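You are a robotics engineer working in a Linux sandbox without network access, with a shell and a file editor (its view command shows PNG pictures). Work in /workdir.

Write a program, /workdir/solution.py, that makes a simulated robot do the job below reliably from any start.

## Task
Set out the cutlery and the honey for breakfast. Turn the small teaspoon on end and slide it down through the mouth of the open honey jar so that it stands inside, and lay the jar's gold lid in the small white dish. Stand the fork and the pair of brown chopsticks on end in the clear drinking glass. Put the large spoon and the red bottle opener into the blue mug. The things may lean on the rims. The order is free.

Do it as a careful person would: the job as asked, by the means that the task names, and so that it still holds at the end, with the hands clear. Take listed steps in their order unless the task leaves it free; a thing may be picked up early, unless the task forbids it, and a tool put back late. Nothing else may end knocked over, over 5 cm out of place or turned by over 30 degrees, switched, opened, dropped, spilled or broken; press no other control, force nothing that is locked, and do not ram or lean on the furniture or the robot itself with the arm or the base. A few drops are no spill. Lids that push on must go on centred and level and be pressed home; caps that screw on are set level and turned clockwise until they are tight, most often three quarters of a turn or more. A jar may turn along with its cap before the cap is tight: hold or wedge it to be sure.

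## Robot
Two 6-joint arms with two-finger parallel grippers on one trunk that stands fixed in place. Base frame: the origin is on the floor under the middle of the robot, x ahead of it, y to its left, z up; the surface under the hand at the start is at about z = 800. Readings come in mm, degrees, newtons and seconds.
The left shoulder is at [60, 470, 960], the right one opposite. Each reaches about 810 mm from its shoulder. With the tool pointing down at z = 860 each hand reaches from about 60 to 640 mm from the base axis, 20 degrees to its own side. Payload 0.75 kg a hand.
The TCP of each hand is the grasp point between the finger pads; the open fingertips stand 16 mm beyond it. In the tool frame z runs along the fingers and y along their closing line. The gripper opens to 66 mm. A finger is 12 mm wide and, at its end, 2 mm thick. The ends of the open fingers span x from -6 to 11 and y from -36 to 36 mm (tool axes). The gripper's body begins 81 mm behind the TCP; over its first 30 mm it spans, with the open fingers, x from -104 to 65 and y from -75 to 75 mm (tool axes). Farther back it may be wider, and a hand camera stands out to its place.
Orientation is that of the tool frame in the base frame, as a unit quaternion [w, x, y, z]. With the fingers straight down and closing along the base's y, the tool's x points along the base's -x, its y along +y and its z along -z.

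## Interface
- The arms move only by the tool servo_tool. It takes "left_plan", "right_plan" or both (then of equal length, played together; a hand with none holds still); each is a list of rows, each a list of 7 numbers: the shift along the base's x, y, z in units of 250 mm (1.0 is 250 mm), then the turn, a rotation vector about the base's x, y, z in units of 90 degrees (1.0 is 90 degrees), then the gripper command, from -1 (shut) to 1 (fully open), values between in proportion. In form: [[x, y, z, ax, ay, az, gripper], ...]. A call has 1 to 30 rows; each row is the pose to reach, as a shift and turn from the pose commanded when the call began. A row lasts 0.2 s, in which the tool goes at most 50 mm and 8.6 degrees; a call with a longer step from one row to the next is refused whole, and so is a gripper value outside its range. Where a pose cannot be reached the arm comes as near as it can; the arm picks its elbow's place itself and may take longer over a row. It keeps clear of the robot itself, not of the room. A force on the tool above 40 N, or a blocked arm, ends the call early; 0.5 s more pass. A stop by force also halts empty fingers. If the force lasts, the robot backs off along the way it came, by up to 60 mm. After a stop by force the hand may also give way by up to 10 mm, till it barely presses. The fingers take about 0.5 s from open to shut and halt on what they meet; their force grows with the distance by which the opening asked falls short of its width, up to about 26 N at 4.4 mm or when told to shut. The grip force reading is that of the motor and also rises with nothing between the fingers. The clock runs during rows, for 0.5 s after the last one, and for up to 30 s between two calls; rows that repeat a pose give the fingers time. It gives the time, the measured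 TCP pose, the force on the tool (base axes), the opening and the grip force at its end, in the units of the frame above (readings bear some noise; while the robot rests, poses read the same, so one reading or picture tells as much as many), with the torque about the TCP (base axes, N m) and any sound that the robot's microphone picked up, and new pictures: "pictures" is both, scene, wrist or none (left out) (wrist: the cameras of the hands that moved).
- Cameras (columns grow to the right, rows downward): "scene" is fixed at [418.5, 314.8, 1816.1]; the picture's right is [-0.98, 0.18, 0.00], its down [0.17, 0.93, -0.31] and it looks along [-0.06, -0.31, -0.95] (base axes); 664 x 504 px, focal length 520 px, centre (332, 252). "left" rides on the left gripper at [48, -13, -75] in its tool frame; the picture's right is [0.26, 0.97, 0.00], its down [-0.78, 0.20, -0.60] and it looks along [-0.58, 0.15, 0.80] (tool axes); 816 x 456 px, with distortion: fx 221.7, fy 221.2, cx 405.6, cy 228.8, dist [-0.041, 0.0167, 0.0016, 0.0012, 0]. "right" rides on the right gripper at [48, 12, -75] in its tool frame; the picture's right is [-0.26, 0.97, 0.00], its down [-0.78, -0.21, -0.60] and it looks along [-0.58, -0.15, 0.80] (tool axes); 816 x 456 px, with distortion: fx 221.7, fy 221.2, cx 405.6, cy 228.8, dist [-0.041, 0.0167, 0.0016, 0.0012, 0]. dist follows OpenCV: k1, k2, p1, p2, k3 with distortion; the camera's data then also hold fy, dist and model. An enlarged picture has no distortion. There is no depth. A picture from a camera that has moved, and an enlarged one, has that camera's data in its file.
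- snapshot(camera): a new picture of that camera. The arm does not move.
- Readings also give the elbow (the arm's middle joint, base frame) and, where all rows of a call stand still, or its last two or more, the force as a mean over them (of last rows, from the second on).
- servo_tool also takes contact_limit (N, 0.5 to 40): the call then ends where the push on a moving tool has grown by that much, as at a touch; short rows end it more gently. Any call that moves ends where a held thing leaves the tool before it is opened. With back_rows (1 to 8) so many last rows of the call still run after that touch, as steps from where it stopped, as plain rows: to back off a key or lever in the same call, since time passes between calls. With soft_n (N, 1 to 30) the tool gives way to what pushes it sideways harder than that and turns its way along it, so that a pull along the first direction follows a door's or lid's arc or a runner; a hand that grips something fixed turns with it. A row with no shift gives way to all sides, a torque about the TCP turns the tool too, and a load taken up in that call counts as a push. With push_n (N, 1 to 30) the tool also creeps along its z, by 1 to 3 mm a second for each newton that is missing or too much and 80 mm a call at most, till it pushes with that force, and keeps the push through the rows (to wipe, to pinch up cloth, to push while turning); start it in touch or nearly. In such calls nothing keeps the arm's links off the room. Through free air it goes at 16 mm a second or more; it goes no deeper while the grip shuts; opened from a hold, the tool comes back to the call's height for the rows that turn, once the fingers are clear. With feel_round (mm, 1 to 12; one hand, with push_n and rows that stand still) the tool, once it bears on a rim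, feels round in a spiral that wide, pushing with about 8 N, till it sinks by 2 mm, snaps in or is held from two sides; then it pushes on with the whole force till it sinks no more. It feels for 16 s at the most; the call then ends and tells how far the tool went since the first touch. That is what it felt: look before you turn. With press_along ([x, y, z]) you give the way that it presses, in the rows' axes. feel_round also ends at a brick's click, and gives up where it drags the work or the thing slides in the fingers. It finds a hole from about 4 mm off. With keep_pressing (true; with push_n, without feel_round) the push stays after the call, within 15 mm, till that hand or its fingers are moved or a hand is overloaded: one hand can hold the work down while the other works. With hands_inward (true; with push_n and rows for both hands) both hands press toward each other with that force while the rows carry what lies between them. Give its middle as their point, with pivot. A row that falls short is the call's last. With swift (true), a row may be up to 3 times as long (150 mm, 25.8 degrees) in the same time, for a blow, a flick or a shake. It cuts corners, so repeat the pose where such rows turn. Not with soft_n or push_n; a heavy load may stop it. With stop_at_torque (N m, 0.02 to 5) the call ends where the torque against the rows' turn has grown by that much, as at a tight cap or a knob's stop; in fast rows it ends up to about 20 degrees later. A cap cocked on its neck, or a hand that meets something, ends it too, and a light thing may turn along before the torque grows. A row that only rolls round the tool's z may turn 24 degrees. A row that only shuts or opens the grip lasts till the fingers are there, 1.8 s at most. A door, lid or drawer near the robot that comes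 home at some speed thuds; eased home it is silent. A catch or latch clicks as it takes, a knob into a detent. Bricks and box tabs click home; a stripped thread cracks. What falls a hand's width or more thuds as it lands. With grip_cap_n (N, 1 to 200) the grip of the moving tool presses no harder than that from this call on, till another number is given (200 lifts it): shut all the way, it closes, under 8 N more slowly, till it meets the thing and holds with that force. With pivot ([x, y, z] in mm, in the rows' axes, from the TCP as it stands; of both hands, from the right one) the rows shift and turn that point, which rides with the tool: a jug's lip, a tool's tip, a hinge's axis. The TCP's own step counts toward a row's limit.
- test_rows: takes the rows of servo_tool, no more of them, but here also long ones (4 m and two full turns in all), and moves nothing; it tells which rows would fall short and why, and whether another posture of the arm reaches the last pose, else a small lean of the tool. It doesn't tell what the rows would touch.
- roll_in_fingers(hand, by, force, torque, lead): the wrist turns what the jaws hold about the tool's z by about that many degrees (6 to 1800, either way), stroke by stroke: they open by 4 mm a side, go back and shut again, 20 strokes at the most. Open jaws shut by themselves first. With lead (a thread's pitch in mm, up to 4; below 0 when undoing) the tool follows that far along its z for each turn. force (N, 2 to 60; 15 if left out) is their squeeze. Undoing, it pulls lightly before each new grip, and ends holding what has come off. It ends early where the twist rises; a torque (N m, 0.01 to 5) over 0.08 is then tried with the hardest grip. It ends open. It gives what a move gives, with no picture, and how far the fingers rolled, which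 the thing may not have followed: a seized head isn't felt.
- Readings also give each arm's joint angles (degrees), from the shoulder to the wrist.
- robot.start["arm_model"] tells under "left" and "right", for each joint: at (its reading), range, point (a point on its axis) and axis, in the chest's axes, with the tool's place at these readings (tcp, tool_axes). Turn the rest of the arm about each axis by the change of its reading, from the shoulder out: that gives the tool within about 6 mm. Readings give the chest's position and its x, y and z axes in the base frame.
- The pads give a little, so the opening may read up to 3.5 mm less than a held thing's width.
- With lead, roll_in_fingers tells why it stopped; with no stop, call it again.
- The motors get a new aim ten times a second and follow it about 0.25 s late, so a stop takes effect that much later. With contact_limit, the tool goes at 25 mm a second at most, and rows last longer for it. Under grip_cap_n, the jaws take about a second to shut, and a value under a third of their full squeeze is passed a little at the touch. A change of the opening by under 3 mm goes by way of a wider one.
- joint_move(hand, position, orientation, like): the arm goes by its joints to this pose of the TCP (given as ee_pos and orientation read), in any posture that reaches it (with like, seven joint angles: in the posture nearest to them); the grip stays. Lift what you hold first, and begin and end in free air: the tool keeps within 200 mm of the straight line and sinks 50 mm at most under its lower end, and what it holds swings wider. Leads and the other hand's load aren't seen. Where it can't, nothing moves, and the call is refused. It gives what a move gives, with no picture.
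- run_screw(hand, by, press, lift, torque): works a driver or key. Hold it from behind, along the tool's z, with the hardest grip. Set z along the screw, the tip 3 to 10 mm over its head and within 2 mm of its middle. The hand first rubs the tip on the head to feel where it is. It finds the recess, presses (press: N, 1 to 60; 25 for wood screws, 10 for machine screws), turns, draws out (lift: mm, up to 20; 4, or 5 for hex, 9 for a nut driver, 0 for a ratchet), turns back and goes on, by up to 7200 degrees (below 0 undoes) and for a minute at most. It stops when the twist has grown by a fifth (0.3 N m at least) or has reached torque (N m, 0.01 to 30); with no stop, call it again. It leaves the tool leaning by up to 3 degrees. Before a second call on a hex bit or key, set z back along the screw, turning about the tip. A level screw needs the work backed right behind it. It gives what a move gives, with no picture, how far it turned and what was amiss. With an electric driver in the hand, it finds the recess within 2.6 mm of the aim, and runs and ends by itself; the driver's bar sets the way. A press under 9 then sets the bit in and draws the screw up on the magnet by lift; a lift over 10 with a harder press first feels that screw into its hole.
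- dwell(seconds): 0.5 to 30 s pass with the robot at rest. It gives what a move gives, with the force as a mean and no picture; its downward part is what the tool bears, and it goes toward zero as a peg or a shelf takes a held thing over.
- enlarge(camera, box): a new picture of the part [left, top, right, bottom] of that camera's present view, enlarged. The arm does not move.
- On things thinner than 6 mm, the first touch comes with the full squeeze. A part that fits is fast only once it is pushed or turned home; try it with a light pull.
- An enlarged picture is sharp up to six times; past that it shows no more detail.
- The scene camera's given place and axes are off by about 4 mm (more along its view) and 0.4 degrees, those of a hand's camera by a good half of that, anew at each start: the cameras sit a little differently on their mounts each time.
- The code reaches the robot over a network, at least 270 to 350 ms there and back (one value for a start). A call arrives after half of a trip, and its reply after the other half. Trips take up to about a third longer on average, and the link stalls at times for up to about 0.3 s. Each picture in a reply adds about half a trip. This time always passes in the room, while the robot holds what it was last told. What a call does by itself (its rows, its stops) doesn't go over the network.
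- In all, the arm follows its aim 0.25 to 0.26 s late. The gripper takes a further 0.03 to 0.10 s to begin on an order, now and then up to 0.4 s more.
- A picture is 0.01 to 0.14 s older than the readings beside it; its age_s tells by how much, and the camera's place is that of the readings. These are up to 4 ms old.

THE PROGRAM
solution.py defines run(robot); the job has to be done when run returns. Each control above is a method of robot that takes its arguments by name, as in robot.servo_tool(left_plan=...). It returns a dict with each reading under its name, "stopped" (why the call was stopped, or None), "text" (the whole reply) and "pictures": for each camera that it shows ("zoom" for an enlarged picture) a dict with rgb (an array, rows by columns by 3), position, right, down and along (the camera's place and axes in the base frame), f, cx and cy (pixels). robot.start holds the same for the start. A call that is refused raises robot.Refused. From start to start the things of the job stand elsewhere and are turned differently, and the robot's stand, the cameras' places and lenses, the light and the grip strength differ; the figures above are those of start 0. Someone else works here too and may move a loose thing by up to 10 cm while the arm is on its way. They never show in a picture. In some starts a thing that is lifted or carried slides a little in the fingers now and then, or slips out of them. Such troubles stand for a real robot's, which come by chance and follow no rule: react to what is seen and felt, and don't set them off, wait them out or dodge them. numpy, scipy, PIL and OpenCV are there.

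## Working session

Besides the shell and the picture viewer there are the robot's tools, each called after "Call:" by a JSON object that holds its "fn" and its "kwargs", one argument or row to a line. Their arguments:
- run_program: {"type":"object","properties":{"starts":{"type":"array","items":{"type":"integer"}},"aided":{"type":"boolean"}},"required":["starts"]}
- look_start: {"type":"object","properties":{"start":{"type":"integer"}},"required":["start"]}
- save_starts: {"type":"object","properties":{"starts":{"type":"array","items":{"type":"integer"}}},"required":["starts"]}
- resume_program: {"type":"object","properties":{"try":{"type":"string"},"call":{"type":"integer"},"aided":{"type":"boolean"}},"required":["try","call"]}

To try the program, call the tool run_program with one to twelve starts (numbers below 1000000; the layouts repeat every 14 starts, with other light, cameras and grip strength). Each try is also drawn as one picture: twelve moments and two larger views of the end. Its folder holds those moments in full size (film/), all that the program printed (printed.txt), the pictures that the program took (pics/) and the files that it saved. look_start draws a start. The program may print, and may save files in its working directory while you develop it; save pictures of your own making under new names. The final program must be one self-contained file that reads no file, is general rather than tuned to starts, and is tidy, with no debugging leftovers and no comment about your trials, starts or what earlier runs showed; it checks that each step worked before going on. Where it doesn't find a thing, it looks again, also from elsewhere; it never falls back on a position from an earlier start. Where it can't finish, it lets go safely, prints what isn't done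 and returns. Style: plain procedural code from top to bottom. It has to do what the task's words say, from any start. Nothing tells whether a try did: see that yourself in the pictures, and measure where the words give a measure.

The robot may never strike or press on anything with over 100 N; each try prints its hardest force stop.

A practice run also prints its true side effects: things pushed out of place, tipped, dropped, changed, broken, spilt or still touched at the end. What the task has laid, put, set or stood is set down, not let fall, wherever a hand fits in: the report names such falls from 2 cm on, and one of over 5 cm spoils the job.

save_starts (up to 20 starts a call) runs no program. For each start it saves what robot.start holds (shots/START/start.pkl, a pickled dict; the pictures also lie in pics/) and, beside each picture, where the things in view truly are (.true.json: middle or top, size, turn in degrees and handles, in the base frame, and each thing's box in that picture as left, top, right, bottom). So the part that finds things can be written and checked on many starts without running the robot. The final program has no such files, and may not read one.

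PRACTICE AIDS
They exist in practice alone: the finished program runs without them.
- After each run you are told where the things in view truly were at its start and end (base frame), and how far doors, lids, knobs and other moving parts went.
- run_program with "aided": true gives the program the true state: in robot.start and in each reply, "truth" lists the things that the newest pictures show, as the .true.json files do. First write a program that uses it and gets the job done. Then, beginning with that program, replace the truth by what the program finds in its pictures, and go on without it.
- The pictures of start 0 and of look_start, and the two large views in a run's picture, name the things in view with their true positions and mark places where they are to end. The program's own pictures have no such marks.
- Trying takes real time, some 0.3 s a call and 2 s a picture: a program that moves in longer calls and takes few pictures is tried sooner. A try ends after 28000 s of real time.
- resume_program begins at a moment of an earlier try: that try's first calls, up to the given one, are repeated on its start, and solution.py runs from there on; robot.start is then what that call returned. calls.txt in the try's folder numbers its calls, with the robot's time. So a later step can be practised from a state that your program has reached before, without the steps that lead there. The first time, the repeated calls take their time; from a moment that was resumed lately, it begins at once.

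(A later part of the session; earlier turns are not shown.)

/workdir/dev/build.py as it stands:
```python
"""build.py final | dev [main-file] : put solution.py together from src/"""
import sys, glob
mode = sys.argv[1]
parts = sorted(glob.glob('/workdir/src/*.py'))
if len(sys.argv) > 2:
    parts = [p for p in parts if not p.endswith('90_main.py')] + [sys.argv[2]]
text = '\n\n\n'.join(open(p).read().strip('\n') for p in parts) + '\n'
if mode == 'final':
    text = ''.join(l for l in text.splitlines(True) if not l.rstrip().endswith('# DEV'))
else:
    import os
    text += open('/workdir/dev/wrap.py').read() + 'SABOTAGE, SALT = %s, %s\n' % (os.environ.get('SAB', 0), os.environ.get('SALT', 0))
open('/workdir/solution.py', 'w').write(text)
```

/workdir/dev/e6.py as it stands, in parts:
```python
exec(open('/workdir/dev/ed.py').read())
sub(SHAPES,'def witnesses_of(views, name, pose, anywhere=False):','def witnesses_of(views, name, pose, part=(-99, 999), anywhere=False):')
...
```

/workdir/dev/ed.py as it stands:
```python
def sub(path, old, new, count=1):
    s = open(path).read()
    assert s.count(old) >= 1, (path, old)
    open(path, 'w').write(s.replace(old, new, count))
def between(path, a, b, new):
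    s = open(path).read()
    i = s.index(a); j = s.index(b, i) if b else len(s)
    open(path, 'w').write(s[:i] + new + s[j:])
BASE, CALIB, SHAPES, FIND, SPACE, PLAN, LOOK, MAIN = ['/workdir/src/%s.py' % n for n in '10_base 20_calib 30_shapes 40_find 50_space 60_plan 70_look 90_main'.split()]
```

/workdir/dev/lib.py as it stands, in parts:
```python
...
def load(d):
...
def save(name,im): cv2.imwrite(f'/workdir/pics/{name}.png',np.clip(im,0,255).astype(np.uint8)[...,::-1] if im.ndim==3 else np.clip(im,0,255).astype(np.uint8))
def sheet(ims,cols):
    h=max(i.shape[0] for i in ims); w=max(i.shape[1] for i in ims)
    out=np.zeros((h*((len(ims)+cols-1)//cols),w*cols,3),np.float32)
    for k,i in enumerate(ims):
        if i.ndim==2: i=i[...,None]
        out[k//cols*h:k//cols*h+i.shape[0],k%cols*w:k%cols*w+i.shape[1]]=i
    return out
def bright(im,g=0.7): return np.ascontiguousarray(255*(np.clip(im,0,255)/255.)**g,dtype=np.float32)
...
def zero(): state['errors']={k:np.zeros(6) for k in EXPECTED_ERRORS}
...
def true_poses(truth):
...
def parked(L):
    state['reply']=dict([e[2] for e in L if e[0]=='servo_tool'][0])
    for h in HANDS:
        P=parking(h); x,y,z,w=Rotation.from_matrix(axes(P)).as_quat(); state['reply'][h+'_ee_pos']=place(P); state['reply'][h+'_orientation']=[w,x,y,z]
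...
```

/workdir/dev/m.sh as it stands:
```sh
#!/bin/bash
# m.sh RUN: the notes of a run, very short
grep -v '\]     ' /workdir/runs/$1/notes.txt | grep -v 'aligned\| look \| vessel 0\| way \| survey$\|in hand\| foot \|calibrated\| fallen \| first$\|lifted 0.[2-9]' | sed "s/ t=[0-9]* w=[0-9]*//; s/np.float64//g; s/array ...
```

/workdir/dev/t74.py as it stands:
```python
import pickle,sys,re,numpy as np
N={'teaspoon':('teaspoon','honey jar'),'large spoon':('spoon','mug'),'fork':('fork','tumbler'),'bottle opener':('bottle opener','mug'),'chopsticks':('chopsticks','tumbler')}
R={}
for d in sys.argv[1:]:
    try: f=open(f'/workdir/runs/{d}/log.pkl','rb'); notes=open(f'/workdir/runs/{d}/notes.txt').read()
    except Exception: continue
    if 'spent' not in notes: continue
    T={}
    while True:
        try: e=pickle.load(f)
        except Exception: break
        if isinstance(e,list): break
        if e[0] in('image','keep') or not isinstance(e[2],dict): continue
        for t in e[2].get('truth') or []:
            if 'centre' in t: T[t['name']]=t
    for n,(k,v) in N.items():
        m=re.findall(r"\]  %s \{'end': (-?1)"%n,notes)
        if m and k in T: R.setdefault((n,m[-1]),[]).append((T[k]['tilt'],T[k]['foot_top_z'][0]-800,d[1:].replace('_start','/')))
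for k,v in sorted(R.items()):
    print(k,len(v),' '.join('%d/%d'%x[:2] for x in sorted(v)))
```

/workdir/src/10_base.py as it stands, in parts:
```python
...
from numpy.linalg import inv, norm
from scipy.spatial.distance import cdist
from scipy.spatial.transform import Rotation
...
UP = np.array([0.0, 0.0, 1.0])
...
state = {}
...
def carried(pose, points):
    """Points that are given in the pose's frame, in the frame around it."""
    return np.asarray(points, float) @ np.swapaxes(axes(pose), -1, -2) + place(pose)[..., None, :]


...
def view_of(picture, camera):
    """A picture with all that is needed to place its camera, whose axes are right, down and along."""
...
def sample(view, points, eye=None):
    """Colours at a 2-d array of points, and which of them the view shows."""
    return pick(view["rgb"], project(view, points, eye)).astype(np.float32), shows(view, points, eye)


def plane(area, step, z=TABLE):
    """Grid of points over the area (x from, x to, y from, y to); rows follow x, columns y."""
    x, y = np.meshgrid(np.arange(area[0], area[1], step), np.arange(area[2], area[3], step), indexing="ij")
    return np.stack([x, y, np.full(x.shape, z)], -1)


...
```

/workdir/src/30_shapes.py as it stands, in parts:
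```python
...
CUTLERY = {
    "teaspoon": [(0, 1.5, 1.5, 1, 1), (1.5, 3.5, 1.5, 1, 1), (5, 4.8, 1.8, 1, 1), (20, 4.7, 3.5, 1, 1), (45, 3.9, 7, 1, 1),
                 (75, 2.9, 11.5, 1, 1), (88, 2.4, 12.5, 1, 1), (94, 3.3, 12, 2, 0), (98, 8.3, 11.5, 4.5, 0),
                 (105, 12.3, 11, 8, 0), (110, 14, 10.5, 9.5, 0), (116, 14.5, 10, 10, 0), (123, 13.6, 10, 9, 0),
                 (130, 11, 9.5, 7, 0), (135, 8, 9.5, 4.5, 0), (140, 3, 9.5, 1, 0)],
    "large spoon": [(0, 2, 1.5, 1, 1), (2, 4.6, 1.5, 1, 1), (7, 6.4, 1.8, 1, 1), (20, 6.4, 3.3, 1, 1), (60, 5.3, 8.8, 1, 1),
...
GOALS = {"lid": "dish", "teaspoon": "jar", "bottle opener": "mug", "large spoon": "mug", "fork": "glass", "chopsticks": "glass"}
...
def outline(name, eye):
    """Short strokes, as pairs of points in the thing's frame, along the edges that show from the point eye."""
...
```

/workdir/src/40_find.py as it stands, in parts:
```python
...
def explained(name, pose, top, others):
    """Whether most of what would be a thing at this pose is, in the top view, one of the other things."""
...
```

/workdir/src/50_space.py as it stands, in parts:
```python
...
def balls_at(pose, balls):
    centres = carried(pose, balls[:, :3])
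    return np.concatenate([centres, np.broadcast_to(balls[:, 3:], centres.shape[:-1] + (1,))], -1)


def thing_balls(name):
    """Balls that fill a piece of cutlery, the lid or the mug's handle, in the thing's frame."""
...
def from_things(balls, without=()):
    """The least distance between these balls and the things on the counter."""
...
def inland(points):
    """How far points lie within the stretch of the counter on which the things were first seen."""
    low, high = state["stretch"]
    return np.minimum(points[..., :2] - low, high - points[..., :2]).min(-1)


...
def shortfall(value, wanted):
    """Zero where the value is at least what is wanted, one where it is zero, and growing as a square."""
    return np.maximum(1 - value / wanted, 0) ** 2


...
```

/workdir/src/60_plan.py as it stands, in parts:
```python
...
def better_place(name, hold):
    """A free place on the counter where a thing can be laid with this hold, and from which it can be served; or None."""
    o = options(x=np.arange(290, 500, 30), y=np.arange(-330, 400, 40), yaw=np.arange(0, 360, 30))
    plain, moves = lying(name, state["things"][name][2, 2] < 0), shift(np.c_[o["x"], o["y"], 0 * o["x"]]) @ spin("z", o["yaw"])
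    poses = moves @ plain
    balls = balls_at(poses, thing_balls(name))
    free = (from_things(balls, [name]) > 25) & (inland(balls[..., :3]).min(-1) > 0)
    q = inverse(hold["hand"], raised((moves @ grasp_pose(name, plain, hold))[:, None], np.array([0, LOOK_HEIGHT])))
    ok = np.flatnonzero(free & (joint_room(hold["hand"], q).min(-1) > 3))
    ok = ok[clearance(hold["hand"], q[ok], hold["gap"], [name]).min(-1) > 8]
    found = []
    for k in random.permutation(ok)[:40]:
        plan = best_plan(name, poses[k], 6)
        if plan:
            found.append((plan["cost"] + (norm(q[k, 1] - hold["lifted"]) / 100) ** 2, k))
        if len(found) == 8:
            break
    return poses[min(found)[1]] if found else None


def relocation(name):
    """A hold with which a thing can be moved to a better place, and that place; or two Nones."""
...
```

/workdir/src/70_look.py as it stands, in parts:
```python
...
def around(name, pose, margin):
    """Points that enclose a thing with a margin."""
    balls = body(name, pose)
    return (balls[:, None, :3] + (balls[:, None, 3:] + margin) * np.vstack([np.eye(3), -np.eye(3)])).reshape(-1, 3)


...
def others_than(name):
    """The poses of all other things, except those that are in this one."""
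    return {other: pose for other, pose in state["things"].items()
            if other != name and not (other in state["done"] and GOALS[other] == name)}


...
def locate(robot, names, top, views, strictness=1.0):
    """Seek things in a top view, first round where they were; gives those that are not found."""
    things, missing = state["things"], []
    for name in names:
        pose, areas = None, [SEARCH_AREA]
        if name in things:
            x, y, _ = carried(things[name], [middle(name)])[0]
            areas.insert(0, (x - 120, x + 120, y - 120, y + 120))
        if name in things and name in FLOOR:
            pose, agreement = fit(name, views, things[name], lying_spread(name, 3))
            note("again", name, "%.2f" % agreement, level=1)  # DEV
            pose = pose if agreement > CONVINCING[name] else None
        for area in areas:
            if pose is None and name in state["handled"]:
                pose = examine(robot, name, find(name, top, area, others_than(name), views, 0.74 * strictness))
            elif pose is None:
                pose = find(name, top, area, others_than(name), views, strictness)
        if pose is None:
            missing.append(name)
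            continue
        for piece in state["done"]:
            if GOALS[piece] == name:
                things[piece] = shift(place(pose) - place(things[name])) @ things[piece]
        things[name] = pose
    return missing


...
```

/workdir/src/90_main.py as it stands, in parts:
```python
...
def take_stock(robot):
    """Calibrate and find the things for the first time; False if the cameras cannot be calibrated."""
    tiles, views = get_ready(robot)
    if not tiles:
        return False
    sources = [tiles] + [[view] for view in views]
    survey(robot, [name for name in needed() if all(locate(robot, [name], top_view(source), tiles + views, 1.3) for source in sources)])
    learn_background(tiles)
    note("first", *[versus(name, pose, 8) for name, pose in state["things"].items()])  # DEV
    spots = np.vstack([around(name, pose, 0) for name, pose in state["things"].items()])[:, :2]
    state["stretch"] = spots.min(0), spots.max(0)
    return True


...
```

View /workdir/pics/f73.png

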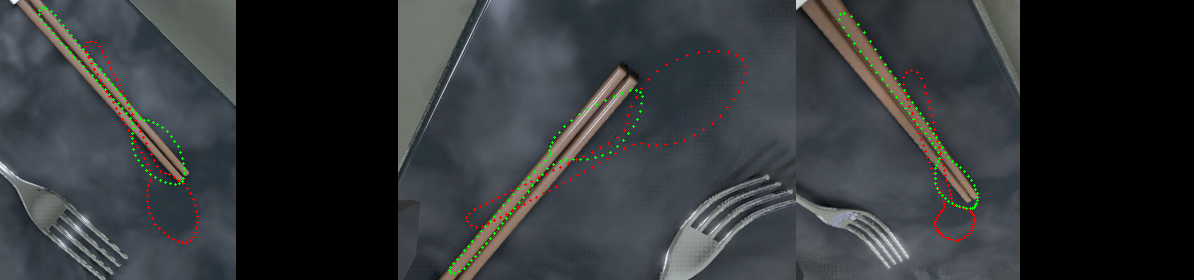

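```bash
cd /workdir && python3 - <<'EOF'
exec(open('/workdir/dev/ed.py').read())
sub(BASE,'from scipy.spatial.distance import cdist','from scipy.spatial import ConvexHull\nfrom scipy.spatial.distance import cdist')
sub(SPACE,'''    """How far points lie within the stretch of the counter on which the things were first seen."""
    low, high = state["stretch"]
    return np.minimum(points[..., :2] - low, high - points[..., :2]).min(-1)
''','''    """How far points lie within the stretch of the counter that the things spanned when they were first seen."""
    borders = state["stretch"]
    return -np.max(points[..., :2] @ borders[:, :2].T + borders[:, 2], -1)
''')
sub(MAIN,'''    spots = np.vstack([around(name, pose, 0) for name, pose in state["things"].items()])[:, :2]
    state["stretch"] = spots.min(0), spots.max(0)
    return True
''','''    spots = [spot[:2] for name, pose in state["things"].items() for spot in around(name, pose, 0)]
    if spots:
        state["stretch"] = ConvexHull(spots).equations
    return bool(spots)
''')
sub(MAIN,'False if the cameras cannot be calibrated."""','False if either fails altogether."""')
sub(LOOK,'''views, 0.74 * strictness))
''','''views, 0.74 * strictness))
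                pose = None if pose is None or explained(name, pose, top, others_than(name)) else pose
''')
sub(PLAN,'x=np.arange(290, 500, 30), y=np.arange(-330, 400, 40)','x=np.arange(300, 530, 25), y=np.arange(-300, 380, 30)')
sub(PLAN,'''    free = (from_things(balls, [name]) > 25) & (inland(balls[..., :3]).min(-1) > 0)
''','''    margin = inland(balls[..., :3]).min(-1)
    free = (from_things(balls, [name]) > 25) & (margin > 12)
''')
sub(PLAN,'''found.append((plan["cost"] + (norm(q[k, 1] - hold["lifted"]) / 100) ** 2, k))''','''found.append((plan["cost"] + (norm(q[k, 1] - hold["lifted"]) / 100) ** 2 + 4 * shortfall(margin[k], 50), k))''')
EOF
cat > dev/t98.py <<'EOF'
"""relocation in all layouts, for each thing, with the hull"""
exec(open('/workdir/dev/lib.py').read())
def note(*a,**k): pass
ims=[]
for d in sys.argv[2:]:
    f=open(f'/workdir/runs/{d}/log.pkl','rb'); IM={}
    while True:
        e=pickle.load(f)
        if e[0]=='image': IM[e[1]]=e[2]
        if e[0]=='start': s=e[2]; break
    zero(); state['reply']=s; p=dict(s['pictures']['scene']); p['rgb']=IM[int(p['rgb'][7:])]
    v=view_of(p,'scene'); A=(200,720,-480,520); im=bright(sample(v,plane(A,2))[0],0.6)
    parked([('servo_tool',0,s)])
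    T=true_poses(s['truth']); state.update(things=T,done=[]); state['stretch']=ConvexHull(np.vstack([around(n,q,0) for n,q in T.items()])[:,:2]).equations
    px=lambda p:(((np.asarray(p)-A[::2])/2)[...,::-1]).astype(int); row=[]
    for name,col in zip(GOALS,[(255,255,0),(0,255,0),(255,0,0),(0,255,255),(255,0,255),(255,128,0)]):
        t0=time.time(); hold,pose=relocation(name); row.append('%s %s %.0fs'%(name[:5],'NONE' if pose is None else round(inland(balls_at(pose,thing_balls(name))[:,:3]).min()),time.time()-t0))
        if pose is not None:
            for u in px(carried(pose,outline(name,1e5*UP).mean(1))[:,:2]): cv2.circle(im,u.tolist(),0,col,-1)
    print(d,' | '.join(row),flush=True); ims.append(cv2.resize(im,None,fx=0.8,fy=0.8,interpolation=cv2.INTER_AREA))
save(sys.argv[1],sheet(ims,4))
EOF
OMP_NUM_THREADS=1 python3 dev/t98.py rel1 017_start70 017_start71 017_start72 018_start73 018_start74 018_start75 018_start76 > /tmp/a.txt 2>&1 & OMP_NUM_THREADS=1 python3 dev/t98.py rel2 017_start77 018_start78 018_start79 018_start80 018_start81 018_start82 018_start83 > /tmp/b.txt 2>&1; wait; cat /tmp/a.txt /tmp/b.txt
```

```text
017_start70 lid NONE 2s | teasp 141 2s | bottl 41 4s | large 65 3s | fork 23 1s | chops 50 3s
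017_start71 lid 35 1s | teasp 100 2s | bottl 65 3s | large 95 3s | fork 38 1s | chops 34 2s
017_start72 lid 54 1s | teasp 92 2s | bottl 62 3s | large 77 3s | fork 76 2s | chops 53 3s
018_start73 lid 53 1s | teasp 66 2s | bottl 52 4s | large 41 4s | fork 90 2s | chops 45 1s
018_start74 lid 60 1s | teasp 38 1s | bottl 50 2s | large 49 3s | fork 95 2s | chops 45 2s
018_start75 lid NONE 1s | teasp 70 3s | bottl 18 3s | large 41 2s | fork 53 2s | chops 28 2s
018_start76 lid 28 1s | teasp 62 2s | bottl 27 3s | large 102 3s | fork 50 2s | chops 52 3s
017_start77 lid 28 1s | teasp 121 2s | bottl 55 4s | large 15 3s | fork 97 2s | chops 33 3s
018_start78 lid 33 1s | teasp 105 2s | bottl 22 3s | large 86 3s | fork 61 2s | chops 34 3s
018_start79 lid 31 1s | teasp 121 3s | bottl 58 2s | large 67 3s | fork 88 2s | chops 50 1s
018_start80 lid 41 1s | teasp 66 4s | bottl 36 3s | large 32 1s | fork 92 2s | chops 46 3s
018_start81 lid 19 1s | teasp 47 2s | bottl 25 3s | large 41 3s | fork 51 2s | chops 52 3s
018_start82 lid 117 1s | teasp 93 2s | bottl 71 2s | large 96 2s | fork 32 2s | chops 63 3s
018_start83 lid 26 1s | teasp 77 2s | bottl 54 3s | large 40 2s | fork 116 2s | chops 62 3s
```

```bash
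cd /workdir && python3 - <<'EOF'
exec(open('/workdir/dev/ed.py').read())
sub(PLAN,'yaw=np.arange(0, 360, 30))\n    plain','yaw=np.arange(0, 360, 30) if name in CUTLERY else [0])\n    plain')
import cv2,numpy as np
a,b=cv2.imread('pics/rel1.png'),cv2.imread('pics/rel2.png'); cv2.imwrite('pics/rel.png',np.vstack([a,b]))
EOF
for s in 74 75 76 78 79 80 81 82 83; do echo "== $s"; dev/m.sh 018_start$s | grep 'stopped\|examined\|missing\|no plan\|blocked\|swing [1-9][0-9]\|vessel [a-z ]* 0.1[0-5]\|vessel [a-z ]* 0.0' | tr '\n' ';' | sed 's/err\[[^]]*\]//g' | cut -c1-700; echo; done; OMP_NUM_THREADS=1 python3 dev/t74.py $(ls runs | grep '^01[78]_') | tail -22
```

```text
== 74
[147] swing 15;[163] examined bottle opener 0.45 2 [ -2.6 -10.1 56.3] ;[181] swing 13;

== 75

== 76
[284] stopped servo_tool stopped in row 6 left the held thing left the tool; the commanded pose is now the mea;[298] examined chopsticks 0.57 3 [-1.3 0.6 57.3] ;

== 78
[137] swing 10;[205] in vessel large spoon 0.15 ;

== 79
[128] in vessel teaspoon 0.14 ;[153] swing 13;

== 80
[73] teaspoon no plan e1 x 70 t -6 r 0 b 0 c 0.24 right [440. 20. 800.] -90.00;[106] examined teaspoon 0.41 0 [ 0.7 -3.5 57.2] ;[271] examined fork 0.46 0 [ 0.3 -0. 57.3] ;[291] examined fork 0.45 0 [-0.2 -0. 57.3] ;[309] swing 17;[325] examined fork 0.42 0 [-0. 0.1 57.3] ;

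== 81
[111] swing 35;[127] examined teaspoon 0.44 0 [ 0.7 0.3 57.3] ;

== 82
[183] swing 11;

== 83
[206] in vessel large spoon 0.15 ;

('bottle opener', '1') 20 56/4 56/4 56/5 57/2 57/2 57/2 57/3 58/2 58/2 58/2 58/2 58/2 58/2 59/2 59/2 59/2 59/4 65/2 68/4 69/4
('chopsticks', '1') 19 48/18 50/13 50/14 51/13 51/13 54/11 54/12 54/13 55/11 55/12 56/10 56/12 57/10 57/11 57/11 58/10 58/11 60/10 88/9
('fork', '1') 20 58/2 58/2 58/2 58/2 58/2 58/2 58/2 58/2 58/2 58/2 58/2 58/2 58/2 58/2 58/2 58/2 58/2 58/2 58/2 59/2
('large spoon', '-1') 17 47/4 47/5 48/4 48/4 48/4 48/4 48/5 48/5 48/5 48/9 49/3 49/5 49/5 60/6 61/3 62/5 64/5
('large spoon', '1') 3 57/-2 58/-3 73/2
('teaspoon', '1') 20 0/0 18/-804 71/0 72/1 72/1 72/1 72/1 73/1 73/1 73/1 74/1 74/1 74/1 74/1 74/2 75/1 75/1 77/1 96/3 109/2
```

View /workdir/pics/rel.png

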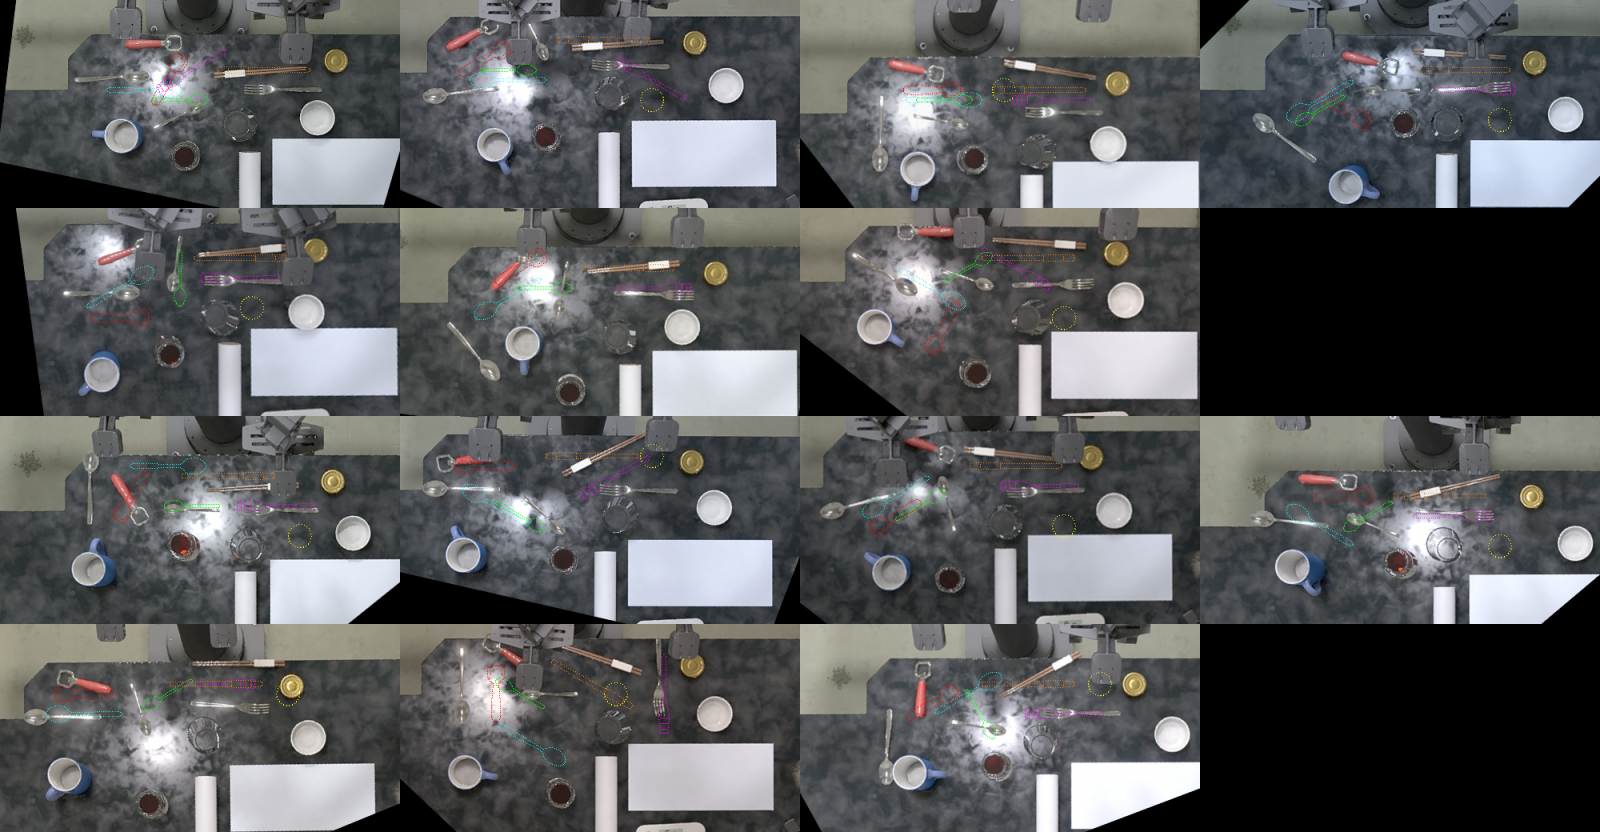

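```bash
cd /workdir && grep -n '' runs/018_start80/notes.txt | awk -F'[][ ]' '$2>=243 && $2<=345' | sed 's/^[0-9]*://; s/ t=[0-9]* w=[0-9]*//' | grep -v 'again\|chopsticks \[\|fork \[\|aligned\|survey$' | cut -c1-150; grep -h ' shut' runs/01[678]_*/notes.txt | awk '{d=$5-$6; if (d<-3.2||d>2) print}' | cut -c1-100
```

```text
[247]  look 0.64 wide 0.64 at 0 err[-2.5 -5.7  0. ]
[249]  look 0.64 wide 0.64 at 0 err[-2.6 -5.4  0. ]
[253]      down -2 [ 0.3  0.1 -1.6] 8.9
[254]      down -4.5 [ 0.5 -0.  -1.5] 7.4
[256]  shut 9.2 9.8 [ 1.2 -1.1  0.1]
[271]  examined fork 0.46 0 [ 0.3 -0.  57.3] err[-2.2 -3.3 -0. ]
[271]  fork {'end': 1, 'x': 48, 'tilt': 14, 'roll': 180, 'bank': 0, 'hand': 'left'} cost 1.2
[276]  look 0.65 wide 0.65 at 0 err[-2.8 -6.  -0. ]
[278]  look 0.26 wide 0.60 at 90 err[11.2 82.2 -0. ]
[291]  examined fork 0.45 0 [-0.2 -0.  57.3] err[-2.5 -2.1 -0.6]
[291]  fork {'end': 1, 'x': 48, 'tilt': -3, 'roll': 0, 'bank': 0, 'hand': 'left'} cost 2.1
[296]  look 0.61 wide 0.61 at 0 err[-3.4 -1.9 -0.6]
[298]  look 0.60 wide 0.60 at 0 err[-3.5 -1.5 -0.6]
[302]      down -2 [-1.2 -0.4 -1.3] 6.8
[303]      down -4.5 [ 1.6 -1.4 -1.1] 5.3
[305]  shut 8.9 9.8 [ 1.2 -1.5 -0.9]
[307]  lifted 0.62 8.9
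[309]  in hand 0.31 0.29 8.9 [ 0.7 -1.  -0.9] [-3.4 -5.8  0.7] err[-0.6 -3.3  4.4]
[309]  swing 17
[310]      down 10 [-0.7 -0.4 12.4] 4.8
[311]      down 2 [ 1.1 -0.7  3.5] 2.1
[325]  examined fork 0.42 0 [-0.   0.1 57.3] err[-1.5 -1.8 -0.5]
[325]  fork {'end': 1, 'x': 48, 'tilt': -12, 'roll': 0, 'bank': 0, 'hand': 'left'} cost 3.4
[330]  look 0.57 wide 0.57 at 0 err[-2.7 -3.6 -0.5]
[332]  look 0.56 wide 0.56 at 0 err[-2.7 -3.  -0.5]
[336]      down -2 [ 0.4 -1.9  2.5] 6.0
[338]  shut 9.1 9.8 [ 0.5 -1.7  2.4]
[340]  lifted 0.52 9.1
[340]  swing False
[345]  in hand 0.35 0.35 9.1 [ 0.9 -0.8  0. ] [2.3 0.8 0.6] err[-2.4 -2.2 -0.5]
[345]  vessel 0.33 [ 0.9 -1.2  0. ] err[-1.5 -3.9  0. ]
[345]  way az -63 cost 0.2 room 35
[221 t=506 w=1046]  shut 3.1 6.9 [-1.4 -2.8 -4.9]
[102 t=239 w=561]  shut 1.1 9.0 [4.5 5.7 8.5]
[239 t=542 w=1074]  shut 3.6 6.9 [-1.1  1.2 -0.7]
[133 t=305 w=781]  shut 0.2 9.4 [3.8 1.1 8.9]
[101 t=232 w=621]  shut 0.0 9.0 [ 0.7 -1.3  0.5]
```

```bash
cd /workdir && python3 dev/build.py dev && cp -r src old/src_019 && python3 -c "import solution" && rm -f notes.txt log.pkl; rm -f /tmp/kv_*.pk
```

```text
(no output)
```

Call:
{"fn": "run_program", "kwargs": {
  "starts": [84,85,86,87,88,89,90,91,92,94],
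  "aided": true
}}

```text
start 84: the program ran to its end; ended at 695 s after 334 calls; force stops 0; side effects: none; picture: runs/019_start84/film.png
truly, at the start (base frame, mm): teaspoon middle [496.0, -40.0, 807.0], turned 115.0 degrees; honey jar top [593.0, -22.0, 804.0], turned 171.0 degrees; fork middle [430.0, 220.0, 811.0], turned -90.0 degrees; tumbler top [517.0, 105.0, 812.0], turned -27.0 degrees; chopsticks middle [386.0, 163.0, 804.0], turned 95.0 degrees; bottle opener middle [317.0, -101.0, 812.0], turned 92.0 degrees; mug top [544.0, -166.0, 807.0], turned -94.0 degrees; spoon middle [401.0, -208.0, 809.0], turned 93.0 degrees; lid middle [360.0, 350.0, 807.0], turned -90.0 degrees; dip dish middle [501.0, 299.0, 815.0], turned 94.0 degrees; tumbler middle [517.0, 105.0, 846.0], turned -27.0 degrees; mug middle [543.0, -184.0, 847.0], turned -94.0 degrees; honey jar middle [593.0, -22.0, 848.0], turned 171.0 degrees
truly, at the end (base frame, mm): teaspoon middle [604.0, -18.0, 870.0], turned -159.0 degrees; honey jar top [593.0, -22.0, 804.0], turned 171.0 degrees; fork middle [546.0, 118.0, 890.0], turned -159.0 degrees; tumbler top [517.0, 105.0, 812.0], turned -27.0 degrees; chopsticks middle [557.0, 110.0, 909.0], turned -156.0 degrees; bottle opener middle [547.0, -170.0, 870.0], turned 164.0 degrees; mug top [544.0, -166.0, 807.0], turned -94.0 degrees; spoon middle [574.0, -166.0, 881.0], turned -18.0 degrees; lid middle [501.0, 298.0, 818.0], turned -84.0 degrees; dip dish middle [501.0, 299.0, 815.0], turned 94.0 degrees
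truly, parts that move: kitchen scale tare button slides from 0 (shut) to 2 (open) mm: -0 at the start, -0 to -0 on the way, -0 at the end; kettle switch turns from 0 (shut) to 14 (open) degrees: 0 at the start, 0 to 0 on the way, 0 at the end; carton flap turns from 0 (shut) to 170 (open) degrees: 0 at the start, 0 to 0 on the way, 0 at the end; front dust tab turns from 0 (shut) to 150 (open) degrees: -0 at the start, -0 to -0 on the way, -0 at the end
Done: everything is in its place.

start 85: the program ran to its end; ended at 649 s after 306 calls; force stops 0; side effects: none; picture: runs/019_start85/film.png
truly, at the start (base frame, mm): teaspoon middle [289.0, -149.0, 807.0], turned 25.0 degrees; honey jar top [547.0, -120.0, 804.0], turned -168.0 degrees; fork middle [366.0, 91.0, 811.0], turned -91.0 degrees; tumbler top [444.0, 37.0, 812.0], turned 108.0 degrees; chopsticks middle [313.0, 59.0, 804.0], turned 94.0 degrees; bottle opener middle [290.0, -304.0, 812.0], turned 119.0 degrees; mug top [566.0, -241.0, 807.0], turned 23.0 degrees; spoon middle [433.0, -332.0, 809.0], turned -83.0 degrees; lid middle [310.0, 250.0, 807.0], turned -90.0 degrees; dip dish middle [419.0, 322.0, 815.0], turned 36.0 degrees; tumbler middle [444.0, 37.0, 846.0], turned 108.0 degrees; honey jar middle [547.0, -120.0, 848.0], turned -168.0 degrees; mug middle [582.0, -234.0, 847.0], turned 23.0 degrees
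truly, at the end (base frame, mm): teaspoon middle [555.0, -110.0, 871.0], turned -116.0 degrees; honey jar top [547.0, -120.0, 804.0], turned -168.0 degrees; fork middle [475.0, 39.0, 890.0], turned -178.0 degrees; tumbler top [444.0, 37.0, 812.0], turned 108.0 degrees; chopsticks middle [482.0, 52.0, 905.0], turned -164.0 degrees; bottle opener middle [577.0, -237.0, 874.0], turned 171.0 degrees; mug top [566.0, -241.0, 807.0], turned 23.0 degrees; spoon middle [590.0, -258.0, 880.0], turned -22.0 degrees; lid middle [421.0, 322.0, 818.0], turned -71.0 degrees; dip dish middle [419.0, 322.0, 815.0], turned 36.0 degrees; mug middle [582.0, -234.0, 847.0], turned 23.0 degrees
truly, parts that move: kitchen scale tare button slides from 0 (shut) to 2 (open) mm: -0 at the start, -0 to -0 on the way, -0 at the end; kettle switch turns from 0 (shut) to 14 (open) degrees: 0 at the start, 0 to 0 on the way, 0 at the end; carton flap turns from 0 (shut) to 170 (open) degrees: 0 at the start, 0 to 0 on the way, 0 at the end; front dust tab turns from 0 (shut) to 150 (open) degrees: -0 at the start, -0 to -0 on the way, -0 at the end
Done: everything is in its place.

start 86: the program ran to its end; ended at 615 s after 302 calls; force stops 0; side effects: none; picture: runs/019_start86/film.png
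truly, at the start (base frame, mm): teaspoon middle [500.0, -136.0, 807.0], turned 79.0 degrees; honey jar top [596.0, -60.0, 804.0], turned 61.0 degrees; fork middle [480.0, 170.0, 811.0], turned -90.0 degrees; tumbler top [579.0, 87.0, 812.0], turned -94.0 degrees; chopsticks middle [375.0, 136.0, 804.0], turned 80.0 degrees; bottle opener middle [375.0, -194.0, 812.0], turned 79.0 degrees; mug top [619.0, -190.0, 807.0], turned -8.0 degrees; spoon middle [532.0, -284.0, 809.0], turned -1.0 degrees; lid middle [410.0, 300.0, 807.0], turned -90.0 degrees; dip dish middle [560.0, 270.0, 815.0], turned -90.0 degrees; tumbler middle [579.0, 87.0, 846.0], turned -94.0 degrees; honey jar middle [596.0, -60.0, 848.0], turned 61.0 degrees; mug middle [637.0, -192.0, 847.0], turned -8.0 degrees
truly, at the end (base frame, mm): teaspoon middle [606.0, -60.0, 869.0], turned 167.0 degrees; honey jar top [596.0, -60.0, 804.0], turned 61.0 degrees; fork middle [609.0, 79.0, 890.0], turned 165.0 degrees; tumbler top [579.0, 87.0, 812.0], turned -94.0 degrees; chopsticks middle [615.0, 65.0, 909.0], turned 168.0 degrees; bottle opener middle [624.0, -187.0, 870.0], turned 166.0 degrees; mug top [619.0, -190.0, 807.0], turned -8.0 degrees; spoon middle [646.0, -204.0, 881.0], turned -8.0 degrees; lid middle [560.0, 269.0, 818.0], turned -89.0 degrees; dip dish middle [560.0, 270.0, 815.0], turned -90.0 degrees
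truly, parts that move: kitchen scale tare button slides from 0 (shut) to 2 (open) mm: -0 at the start, -0 to -0 on the way, -0 at the end; kettle switch turns from 0 (shut) to 14 (open) degrees: 0 at the start, 0 to 0 on the way, 0 at the end; carton flap turns from 0 (shut) to 170 (open) degrees: 0 at the start, 0 to 0 on the way, 0 at the end; front dust tab turns from 0 (shut) to 150 (open) degrees: -0 at the start, -0 to -0 on the way, -0 at the end
Done: everything is in its place.

start 87: the program ran to its end; ended at 830 s after 387 calls; force stops 0; side effects: none; picture: runs/019_start87/film.png
truly, at the start (base frame, mm): teaspoon middle [430.0, 0.0, 807.0], turned -90.0 degrees; honey jar top [509.0, 34.0, 804.0], turned -4.0 degrees; fork middle [425.0, 192.0, 811.0], turned 94.0 degrees; tumbler top [509.0, 135.0, 812.0], turned -167.0 degrees; chopsticks middle [340.0, 166.0, 804.0], turned 87.0 degrees; bottle opener middle [360.0, -54.0, 812.0], turned 77.0 degrees; mug top [654.0, -96.0, 807.0], turned 69.0 degrees; spoon middle [551.0, -265.0, 809.0], turned -128.0 degrees; lid middle [360.0, 350.0, 807.0], turned -90.0 degrees; dip dish middle [487.0, 423.0, 815.0], turned 83.0 degrees; tumbler middle [509.0, 135.0, 846.0], turned -167.0 degrees; honey jar middle [509.0, 34.0, 848.0], turned -4.0 degrees; large folded baking paper sheet middle [632.0, 375.0, 800.0]; mug middle [660.0, -79.0, 847.0], turned 69.0 degrees
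truly, at the end (base frame, mm): teaspoon middle [511.0, 46.0, 871.0], turned -93.0 degrees; honey jar top [509.0, 34.0, 804.0], turned -4.0 degrees; fork middle [523.0, 107.0, 890.0], turned 114.0 degrees; tumbler top [509.0, 135.0, 812.0], turned -167.0 degrees; chopsticks middle [518.0, 95.0, 908.0], turned 120.0 degrees; bottle opener middle [657.0, -91.0, 870.0], turned -164.0 degrees; mug top [654.0, -96.0, 807.0], turned 69.0 degrees; spoon middle [667.0, -94.0, 894.0], turned 63.0 degrees; lid middle [487.0, 422.0, 818.0], turned -73.0 degrees; dip dish middle [487.0, 423.0, 815.0], turned 83.0 degrees
truly, parts that move: kitchen scale tare button slides from 0 (shut) to 2 (open) mm: -0 at the start, -0 to -0 on the way, -0 at the end; carton flap turns from 0 (shut) to 170 (open) degrees: 0 at the start, 0 to 0 on the way, 0 at the end; kettle switch turns from 0 (shut) to 14 (open) degrees: 0 at the start, 0 to 0 on the way, 0 at the end; front dust tab turns from 0 (shut) to 150 (open) degrees: -0 at the start, -0 to -0 on the way, -0 at the end
Done: everything is in its place.

start 88: the program ran to its end; ended at 748 s after 361 calls; force stops 0; side effects: none; picture: runs/019_start88/film.png
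truly, at the start (base frame, mm): teaspoon middle [340.0, -41.0, 807.0], turned -11.0 degrees; honey jar top [551.0, -64.0, 804.0], turned 134.0 degrees; fork middle [384.0, 125.0, 811.0], turned -91.0 degrees; tumbler top [467.0, 53.0, 812.0], turned -65.0 degrees; chopsticks middle [310.0, 129.0, 804.0], turned -85.0 degrees; bottle opener middle [315.0, -167.0, 812.0], turned 110.0 degrees; mug top [594.0, -219.0, 807.0], turned -46.0 degrees; spoon middle [412.0, -226.0, 809.0], turned 91.0 degrees; lid middle [310.0, 300.0, 807.0], turned -90.0 degrees; dip dish middle [460.0, 270.0, 815.0], turned -90.0 degrees; tumbler middle [467.0, 53.0, 846.0], turned -65.0 degrees; honey jar middle [551.0, -64.0, 848.0], turned 134.0 degrees; large folded baking paper sheet middle [582.0, 325.0, 800.0]; mug middle [606.0, -232.0, 847.0], turned -46.0 degrees
truly, at the end (base frame, mm): teaspoon middle [556.0, -54.0, 870.0], turned -117.0 degrees; honey jar top [551.0, -64.0, 804.0], turned 135.0 degrees; fork middle [498.0, 47.0, 890.0], turned 167.0 degrees; tumbler top [467.0, 53.0, 812.0], turned -65.0 degrees; chopsticks middle [504.0, 33.0, 909.0], turned 172.0 degrees; bottle opener middle [599.0, -214.0, 870.0], turned 172.0 degrees; mug top [594.0, -219.0, 807.0], turned -46.0 degrees; spoon middle [623.0, -228.0, 881.0], turned 1.0 degrees; lid middle [461.0, 268.0, 818.0], turned -75.0 degrees; dip dish middle [460.0, 270.0, 815.0], turned -90.0 degrees; large folded baking paper sheet middle [582.0, 325.0, 800.0]
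truly, parts that move: kitchen scale tare button slides from 0 (shut) to 2 (open) mm: -0 at the start, -0 to -0 on the way, -0 at the end; kettle switch turns from 0 (shut) to 14 (open) degrees: 0 at the start, 0 to 0 on the way, 0 at the end; carton flap turns from 0 (shut) to 170 (open) degrees: 0 at the start, 0 to 0 on the way, 0 at the end; front dust tab turns from 0 (shut) to 150 (open) degrees: -0 at the start, -0 to -0 on the way, -0 at the end
Done: everything is in its place.

start 89: the program ran to its end; ended at 644 s after 308 calls; force stops 0; side effects: none; picture: runs/019_start89/film.png
truly, at the start (base frame, mm): teaspoon middle [398.0, -81.0, 807.0], turned -11.0 degrees; honey jar top [645.0, -62.0, 804.0], turned -145.0 degrees; fork middle [411.0, 145.0, 811.0], turned 88.0 degrees; tumbler top [515.0, 54.0, 812.0], turned -81.0 degrees; chopsticks middle [344.0, 96.0, 804.0], turned -85.0 degrees; bottle opener middle [348.0, -205.0, 812.0], turned 136.0 degrees; mug top [530.0, -170.0, 807.0], turned 0.0 degrees; spoon middle [552.0, -304.0, 809.0], turned 42.0 degrees; lid middle [360.0, 300.0, 807.0], turned -90.0 degrees; dip dish middle [493.0, 212.0, 815.0], turned -100.0 degrees; tumbler middle [515.0, 54.0, 846.0], turned -81.0 degrees; mug middle [548.0, -170.0, 847.0], turned 0.0 degrees
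truly, at the end (base frame, mm): teaspoon middle [638.0, -64.0, 874.0], turned 2.0 degrees; honey jar top [645.0, -62.0, 804.0], turned -145.0 degrees; fork middle [507.0, 24.0, 890.0], turned 76.0 degrees; tumbler top [515.0, 54.0, 812.0], turned -80.0 degrees; chopsticks middle [515.0, 8.0, 908.0], turned 86.0 degrees; bottle opener middle [539.0, -167.0, 873.0], turned 175.0 degrees; mug top [530.0, -170.0, 807.0], turned 0.0 degrees; spoon middle [555.0, -187.0, 882.0], turned -10.0 degrees; lid middle [493.0, 211.0, 818.0], turned -90.0 degrees; dip dish middle [493.0, 212.0, 815.0], turned -100.0 degrees
truly, parts that move: kitchen scale tare button slides from 0 (shut) to 2 (open) mm: -0 at the start, -0 to -0 on the way, -0 at the end; kettle switch turns from 0 (shut) to 14 (open) degrees: 0 at the start, 0 to 0 on the way, 0 at the end; carton flap turns from 0 (shut) to 170 (open) degrees: 0 at the start, 0 to 0 on the way, 0 at the end; front dust tab turns from 0 (shut) to 150 (open) degrees: -0 at the start, -0 to -0 on the way, -0 at the end
Done: everything is in its place.

start 90: the program ran to its end; ended at 723 s after 342 calls; force stops 0; side effects: none; picture: runs/019_start90/film.png
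truly, at the start (base frame, mm): teaspoon middle [372.0, -68.0, 807.0], turned 72.0 degrees; honey jar top [600.0, -49.0, 804.0], turned 74.0 degrees; fork middle [386.0, 144.0, 811.0], turned 91.0 degrees; tumbler top [470.0, 80.0, 812.0], turned -90.0 degrees; chopsticks middle [283.0, 112.0, 804.0], turned -94.0 degrees; bottle opener middle [258.0, -169.0, 812.0], turned -90.0 degrees; mug top [494.0, -282.0, 807.0], turned 56.0 degrees; spoon middle [361.0, -270.0, 809.0], turned 58.0 degrees; lid middle [310.0, 300.0, 807.0], turned -90.0 degrees; dip dish middle [426.0, 315.0, 815.0], turned 168.0 degrees; tumbler middle [470.0, 80.0, 846.0], turned -90.0 degrees; mug middle [504.0, -267.0, 847.0], turned 56.0 degrees; honey jar middle [600.0, -49.0, 848.0], turned 74.0 degrees
truly, at the end (base frame, mm): teaspoon middle [612.0, -46.0, 870.0], turned -168.0 degrees; honey jar top [600.0, -49.0, 804.0], turned 74.0 degrees; fork middle [464.0, 50.0, 891.0], turned 77.0 degrees; tumbler top [470.0, 80.0, 812.0], turned -90.0 degrees; chopsticks middle [474.0, 40.0, 905.0], turned 92.0 degrees; bottle opener middle [494.0, -275.0, 870.0], turned -133.0 degrees; mug top [494.0, -282.0, 807.0], turned 56.0 degrees; spoon middle [499.0, -272.0, 893.0], turned 96.0 degrees; lid middle [425.0, 314.0, 818.0], turned -74.0 degrees; dip dish middle [426.0, 315.0, 815.0], turned 168.0 degrees; mug middle [504.0, -267.0, 847.0], turned 56.0 degrees; large folded baking paper sheet middle [582.0, 325.0, 800.0]
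truly, parts that move: kitchen scale tare button slides from 0 (shut) to 2 (open) mm: -0 at the start, -0 to -0 on the way, -0 at the end; carton flap turns from 0 (shut) to 170 (open) degrees: 0 at the start, 0 to 0 on the way, 0 at the end; front dust tab turns from 0 (shut) to 150 (open) degrees: -0 at the start, -0 to -0 on the way, -0 at the end; kettle switch turns from 0 (shut) to 14 (open) degrees: 0 at the start, 0 to 0 on the way, 0 at the end
Not confirmed: the large spoon was let go in the mug, but cannot be made out there.

start 91: the program ran to its end; ended at 861 s after 411 calls; force stops 0; side effects: none; picture: runs/019_start91/film.png
truly, at the start (base frame, mm): teaspoon middle [430.0, 0.0, 807.0], turned -90.0 degrees; honey jar top [522.0, -14.0, 804.0], turned 67.0 degrees; fork middle [430.0, 220.0, 811.0], turned -90.0 degrees; tumbler top [527.0, 143.0, 812.0], turned 9.0 degrees; chopsticks middle [374.0, 151.0, 804.0], turned -87.0 degrees; bottle opener middle [404.0, -156.0, 812.0], turned 32.0 degrees; mug top [581.0, -226.0, 807.0], turned 173.0 degrees; spoon middle [371.0, -252.0, 809.0], turned 177.0 degrees; lid middle [360.0, 350.0, 807.0], turned -90.0 degrees; dip dish middle [490.0, 398.0, 815.0], turned 128.0 degrees; tumbler middle [527.0, 143.0, 846.0], turned 9.0 degrees; honey jar middle [522.0, -14.0, 848.0], turned 67.0 degrees; mug middle [563.0, -224.0, 847.0], turned 173.0 degrees
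truly, at the end (base frame, mm): teaspoon middle [535.0, -17.0, 871.0], turned 161.0 degrees; honey jar top [522.0, -14.0, 804.0], turned 67.0 degrees; fork middle [558.0, 146.0, 890.0], turned -177.0 degrees; tumbler top [527.0, 143.0, 812.0], turned 9.0 degrees; chopsticks middle [565.0, 157.0, 905.0], turned -164.0 degrees; bottle opener middle [586.0, -223.0, 870.0], turned -107.0 degrees; mug top [581.0, -226.0, 807.0], turned 173.0 degrees; spoon middle [584.0, -196.0, 881.0], turned 67.0 degrees; lid middle [490.0, 397.0, 817.0], turned -76.0 degrees; dip dish middle [490.0, 398.0, 815.0], turned 128.0 degrees
truly, parts that move: kitchen scale tare button slides from 0 (shut) to 2 (open) mm: -0 at the start, -0 to -0 on the way, -0 at the end; front dust tab turns from 0 (shut) to 150 (open) degrees: -0 at the start, -0 to -0 on the way, -0 at the end; carton flap turns from 0 (shut) to 170 (open) degrees: 0 at the start, 0 to 0 on the way, 0 at the end; kettle switch turns from 0 (shut) to 14 (open) degrees: 0 at the start, 0 to 0 on the way, 0 at the end
Done: everything is in its place.

start 92: the program ran to its end; ended at 703 s after 330 calls; force stops 0; side effects: none; picture: runs/019_start92/film.png
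truly, at the start (base frame, mm): teaspoon middle [442.0, -117.0, 807.0], turned 48.0 degrees; honey jar top [555.0, -66.0, 804.0], turned -82.0 degrees; fork middle [380.0, 120.0, 811.0], turned -90.0 degrees; tumbler top [450.0, 65.0, 812.0], turned 99.0 degrees; chopsticks middle [290.0, 32.0, 804.0], turned 117.0 degrees; bottle opener middle [309.0, -313.0, 812.0], turned -82.0 degrees; mug top [547.0, -294.0, 807.0], turned -156.0 degrees; spoon middle [380.0, -320.0, 809.0], turned -90.0 degrees; lid middle [310.0, 250.0, 807.0], turned -90.0 degrees; dip dish middle [426.0, 300.0, 815.0], turned -80.0 degrees; tumbler middle [450.0, 65.0, 846.0], turned 99.0 degrees; honey jar middle [555.0, -66.0, 848.0], turned -82.0 degrees; mug middle [531.0, -301.0, 847.0], turned -156.0 degrees
truly, at the end (base frame, mm): teaspoon middle [566.0, -66.0, 870.0], turned -167.0 degrees; honey jar top [555.0, -66.0, 804.0], turned -82.0 degrees; fork middle [481.0, 64.0, 890.0], turned 180.0 degrees; tumbler top [450.0, 65.0, 812.0], turned 99.0 degrees; chopsticks middle [489.0, 75.0, 906.0], turned -173.0 degrees; bottle opener middle [558.0, -288.0, 873.0], turned -119.0 degrees; mug top [547.0, -294.0, 807.0], turned -156.0 degrees; spoon middle [549.0, -266.0, 881.0], turned 73.0 degrees; lid middle [426.0, 300.0, 818.0], turned -77.0 degrees; dip dish middle [426.0, 300.0, 815.0], turned -80.0 degrees; mug middle [531.0, -301.0, 847.0], turned -156.0 degrees
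truly, parts that move: kitchen scale tare button slides from 0 (shut) to 2 (open) mm: -0 at the start, -0 to -0 on the way, -0 at the end; kettle switch turns from 0 (shut) to 14 (open) degrees: 0 at the start, 0 to 0 on the way, 0 at the end; carton flap turns from 0 (shut) to 170 (open) degrees: 0 at the start, 0 to 0 on the way, 0 at the end; front dust tab turns from 0 (shut) to 150 (open) degrees: -0 at the start, -0 to -0 on the way, -0 at the end
Done: everything is in its place.

start 94: the program ran to its end; ended at 713 s after 338 calls; force stops 0; side effects: none; picture: runs/019_start94/film.png
truly, at the start (base frame, mm): teaspoon middle [482.0, -43.0, 807.0], turned -111.0 degrees; honey jar top [577.0, 32.0, 804.0], turned 76.0 degrees; fork middle [450.0, 159.0, 811.0], turned 86.0 degrees; tumbler top [538.0, 141.0, 812.0], turned 23.0 degrees; chopsticks middle [383.0, 159.0, 804.0], turned 104.0 degrees; bottle opener middle [370.0, -154.0, 812.0], turned 87.0 degrees; mug top [590.0, -203.0, 807.0], turned 33.0 degrees; spoon middle [471.0, -252.0, 809.0], turned -96.0 degrees; lid middle [410.0, 350.0, 807.0], turned -90.0 degrees; dip dish middle [528.0, 455.0, 815.0], turned -34.0 degrees; tumbler middle [538.0, 141.0, 846.0], turned 23.0 degrees; honey jar middle [577.0, 32.0, 848.0], turned 76.0 degrees; mug middle [605.0, -193.0, 847.0], turned 33.0 degrees
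truly, at the end (base frame, mm): teaspoon middle [588.0, 28.0, 870.0], turned 178.0 degrees; fork middle [542.0, 110.0, 890.0], turned 95.0 degrees; tumbler top [538.0, 141.0, 812.0], turned 23.0 degrees; chopsticks middle [552.0, 103.0, 906.0], turned 106.0 degrees; bottle opener middle [594.0, -200.0, 870.0], turned -179.0 degrees; mug top [590.0, -203.0, 807.0], turned 33.0 degrees; spoon middle [620.0, -211.0, 883.0], turned 1.0 degrees; lid middle [528.0, 454.0, 818.0], turned -76.0 degrees; dip dish middle [528.0, 455.0, 815.0], turned -34.0 degrees
truly, parts that move: kitchen scale tare button slides from 0 (shut) to 2 (open) mm: -0 at the start, -0 to -0 on the way, -0 at the end; carton flap turns from 0 (shut) to 170 (open) degrees: 0 at the start, 0 to 0 on the way, 0 at the end; kettle switch turns from 0 (shut) to 14 (open) degrees: 0 at the start, 0 to 0 on the way, 0 at the end; front dust tab turns from 0 (shut) to 150 (open) degrees: -0 at the start, -0 to -0 on the way, -0 at the end
Done: everything is in its place.
```

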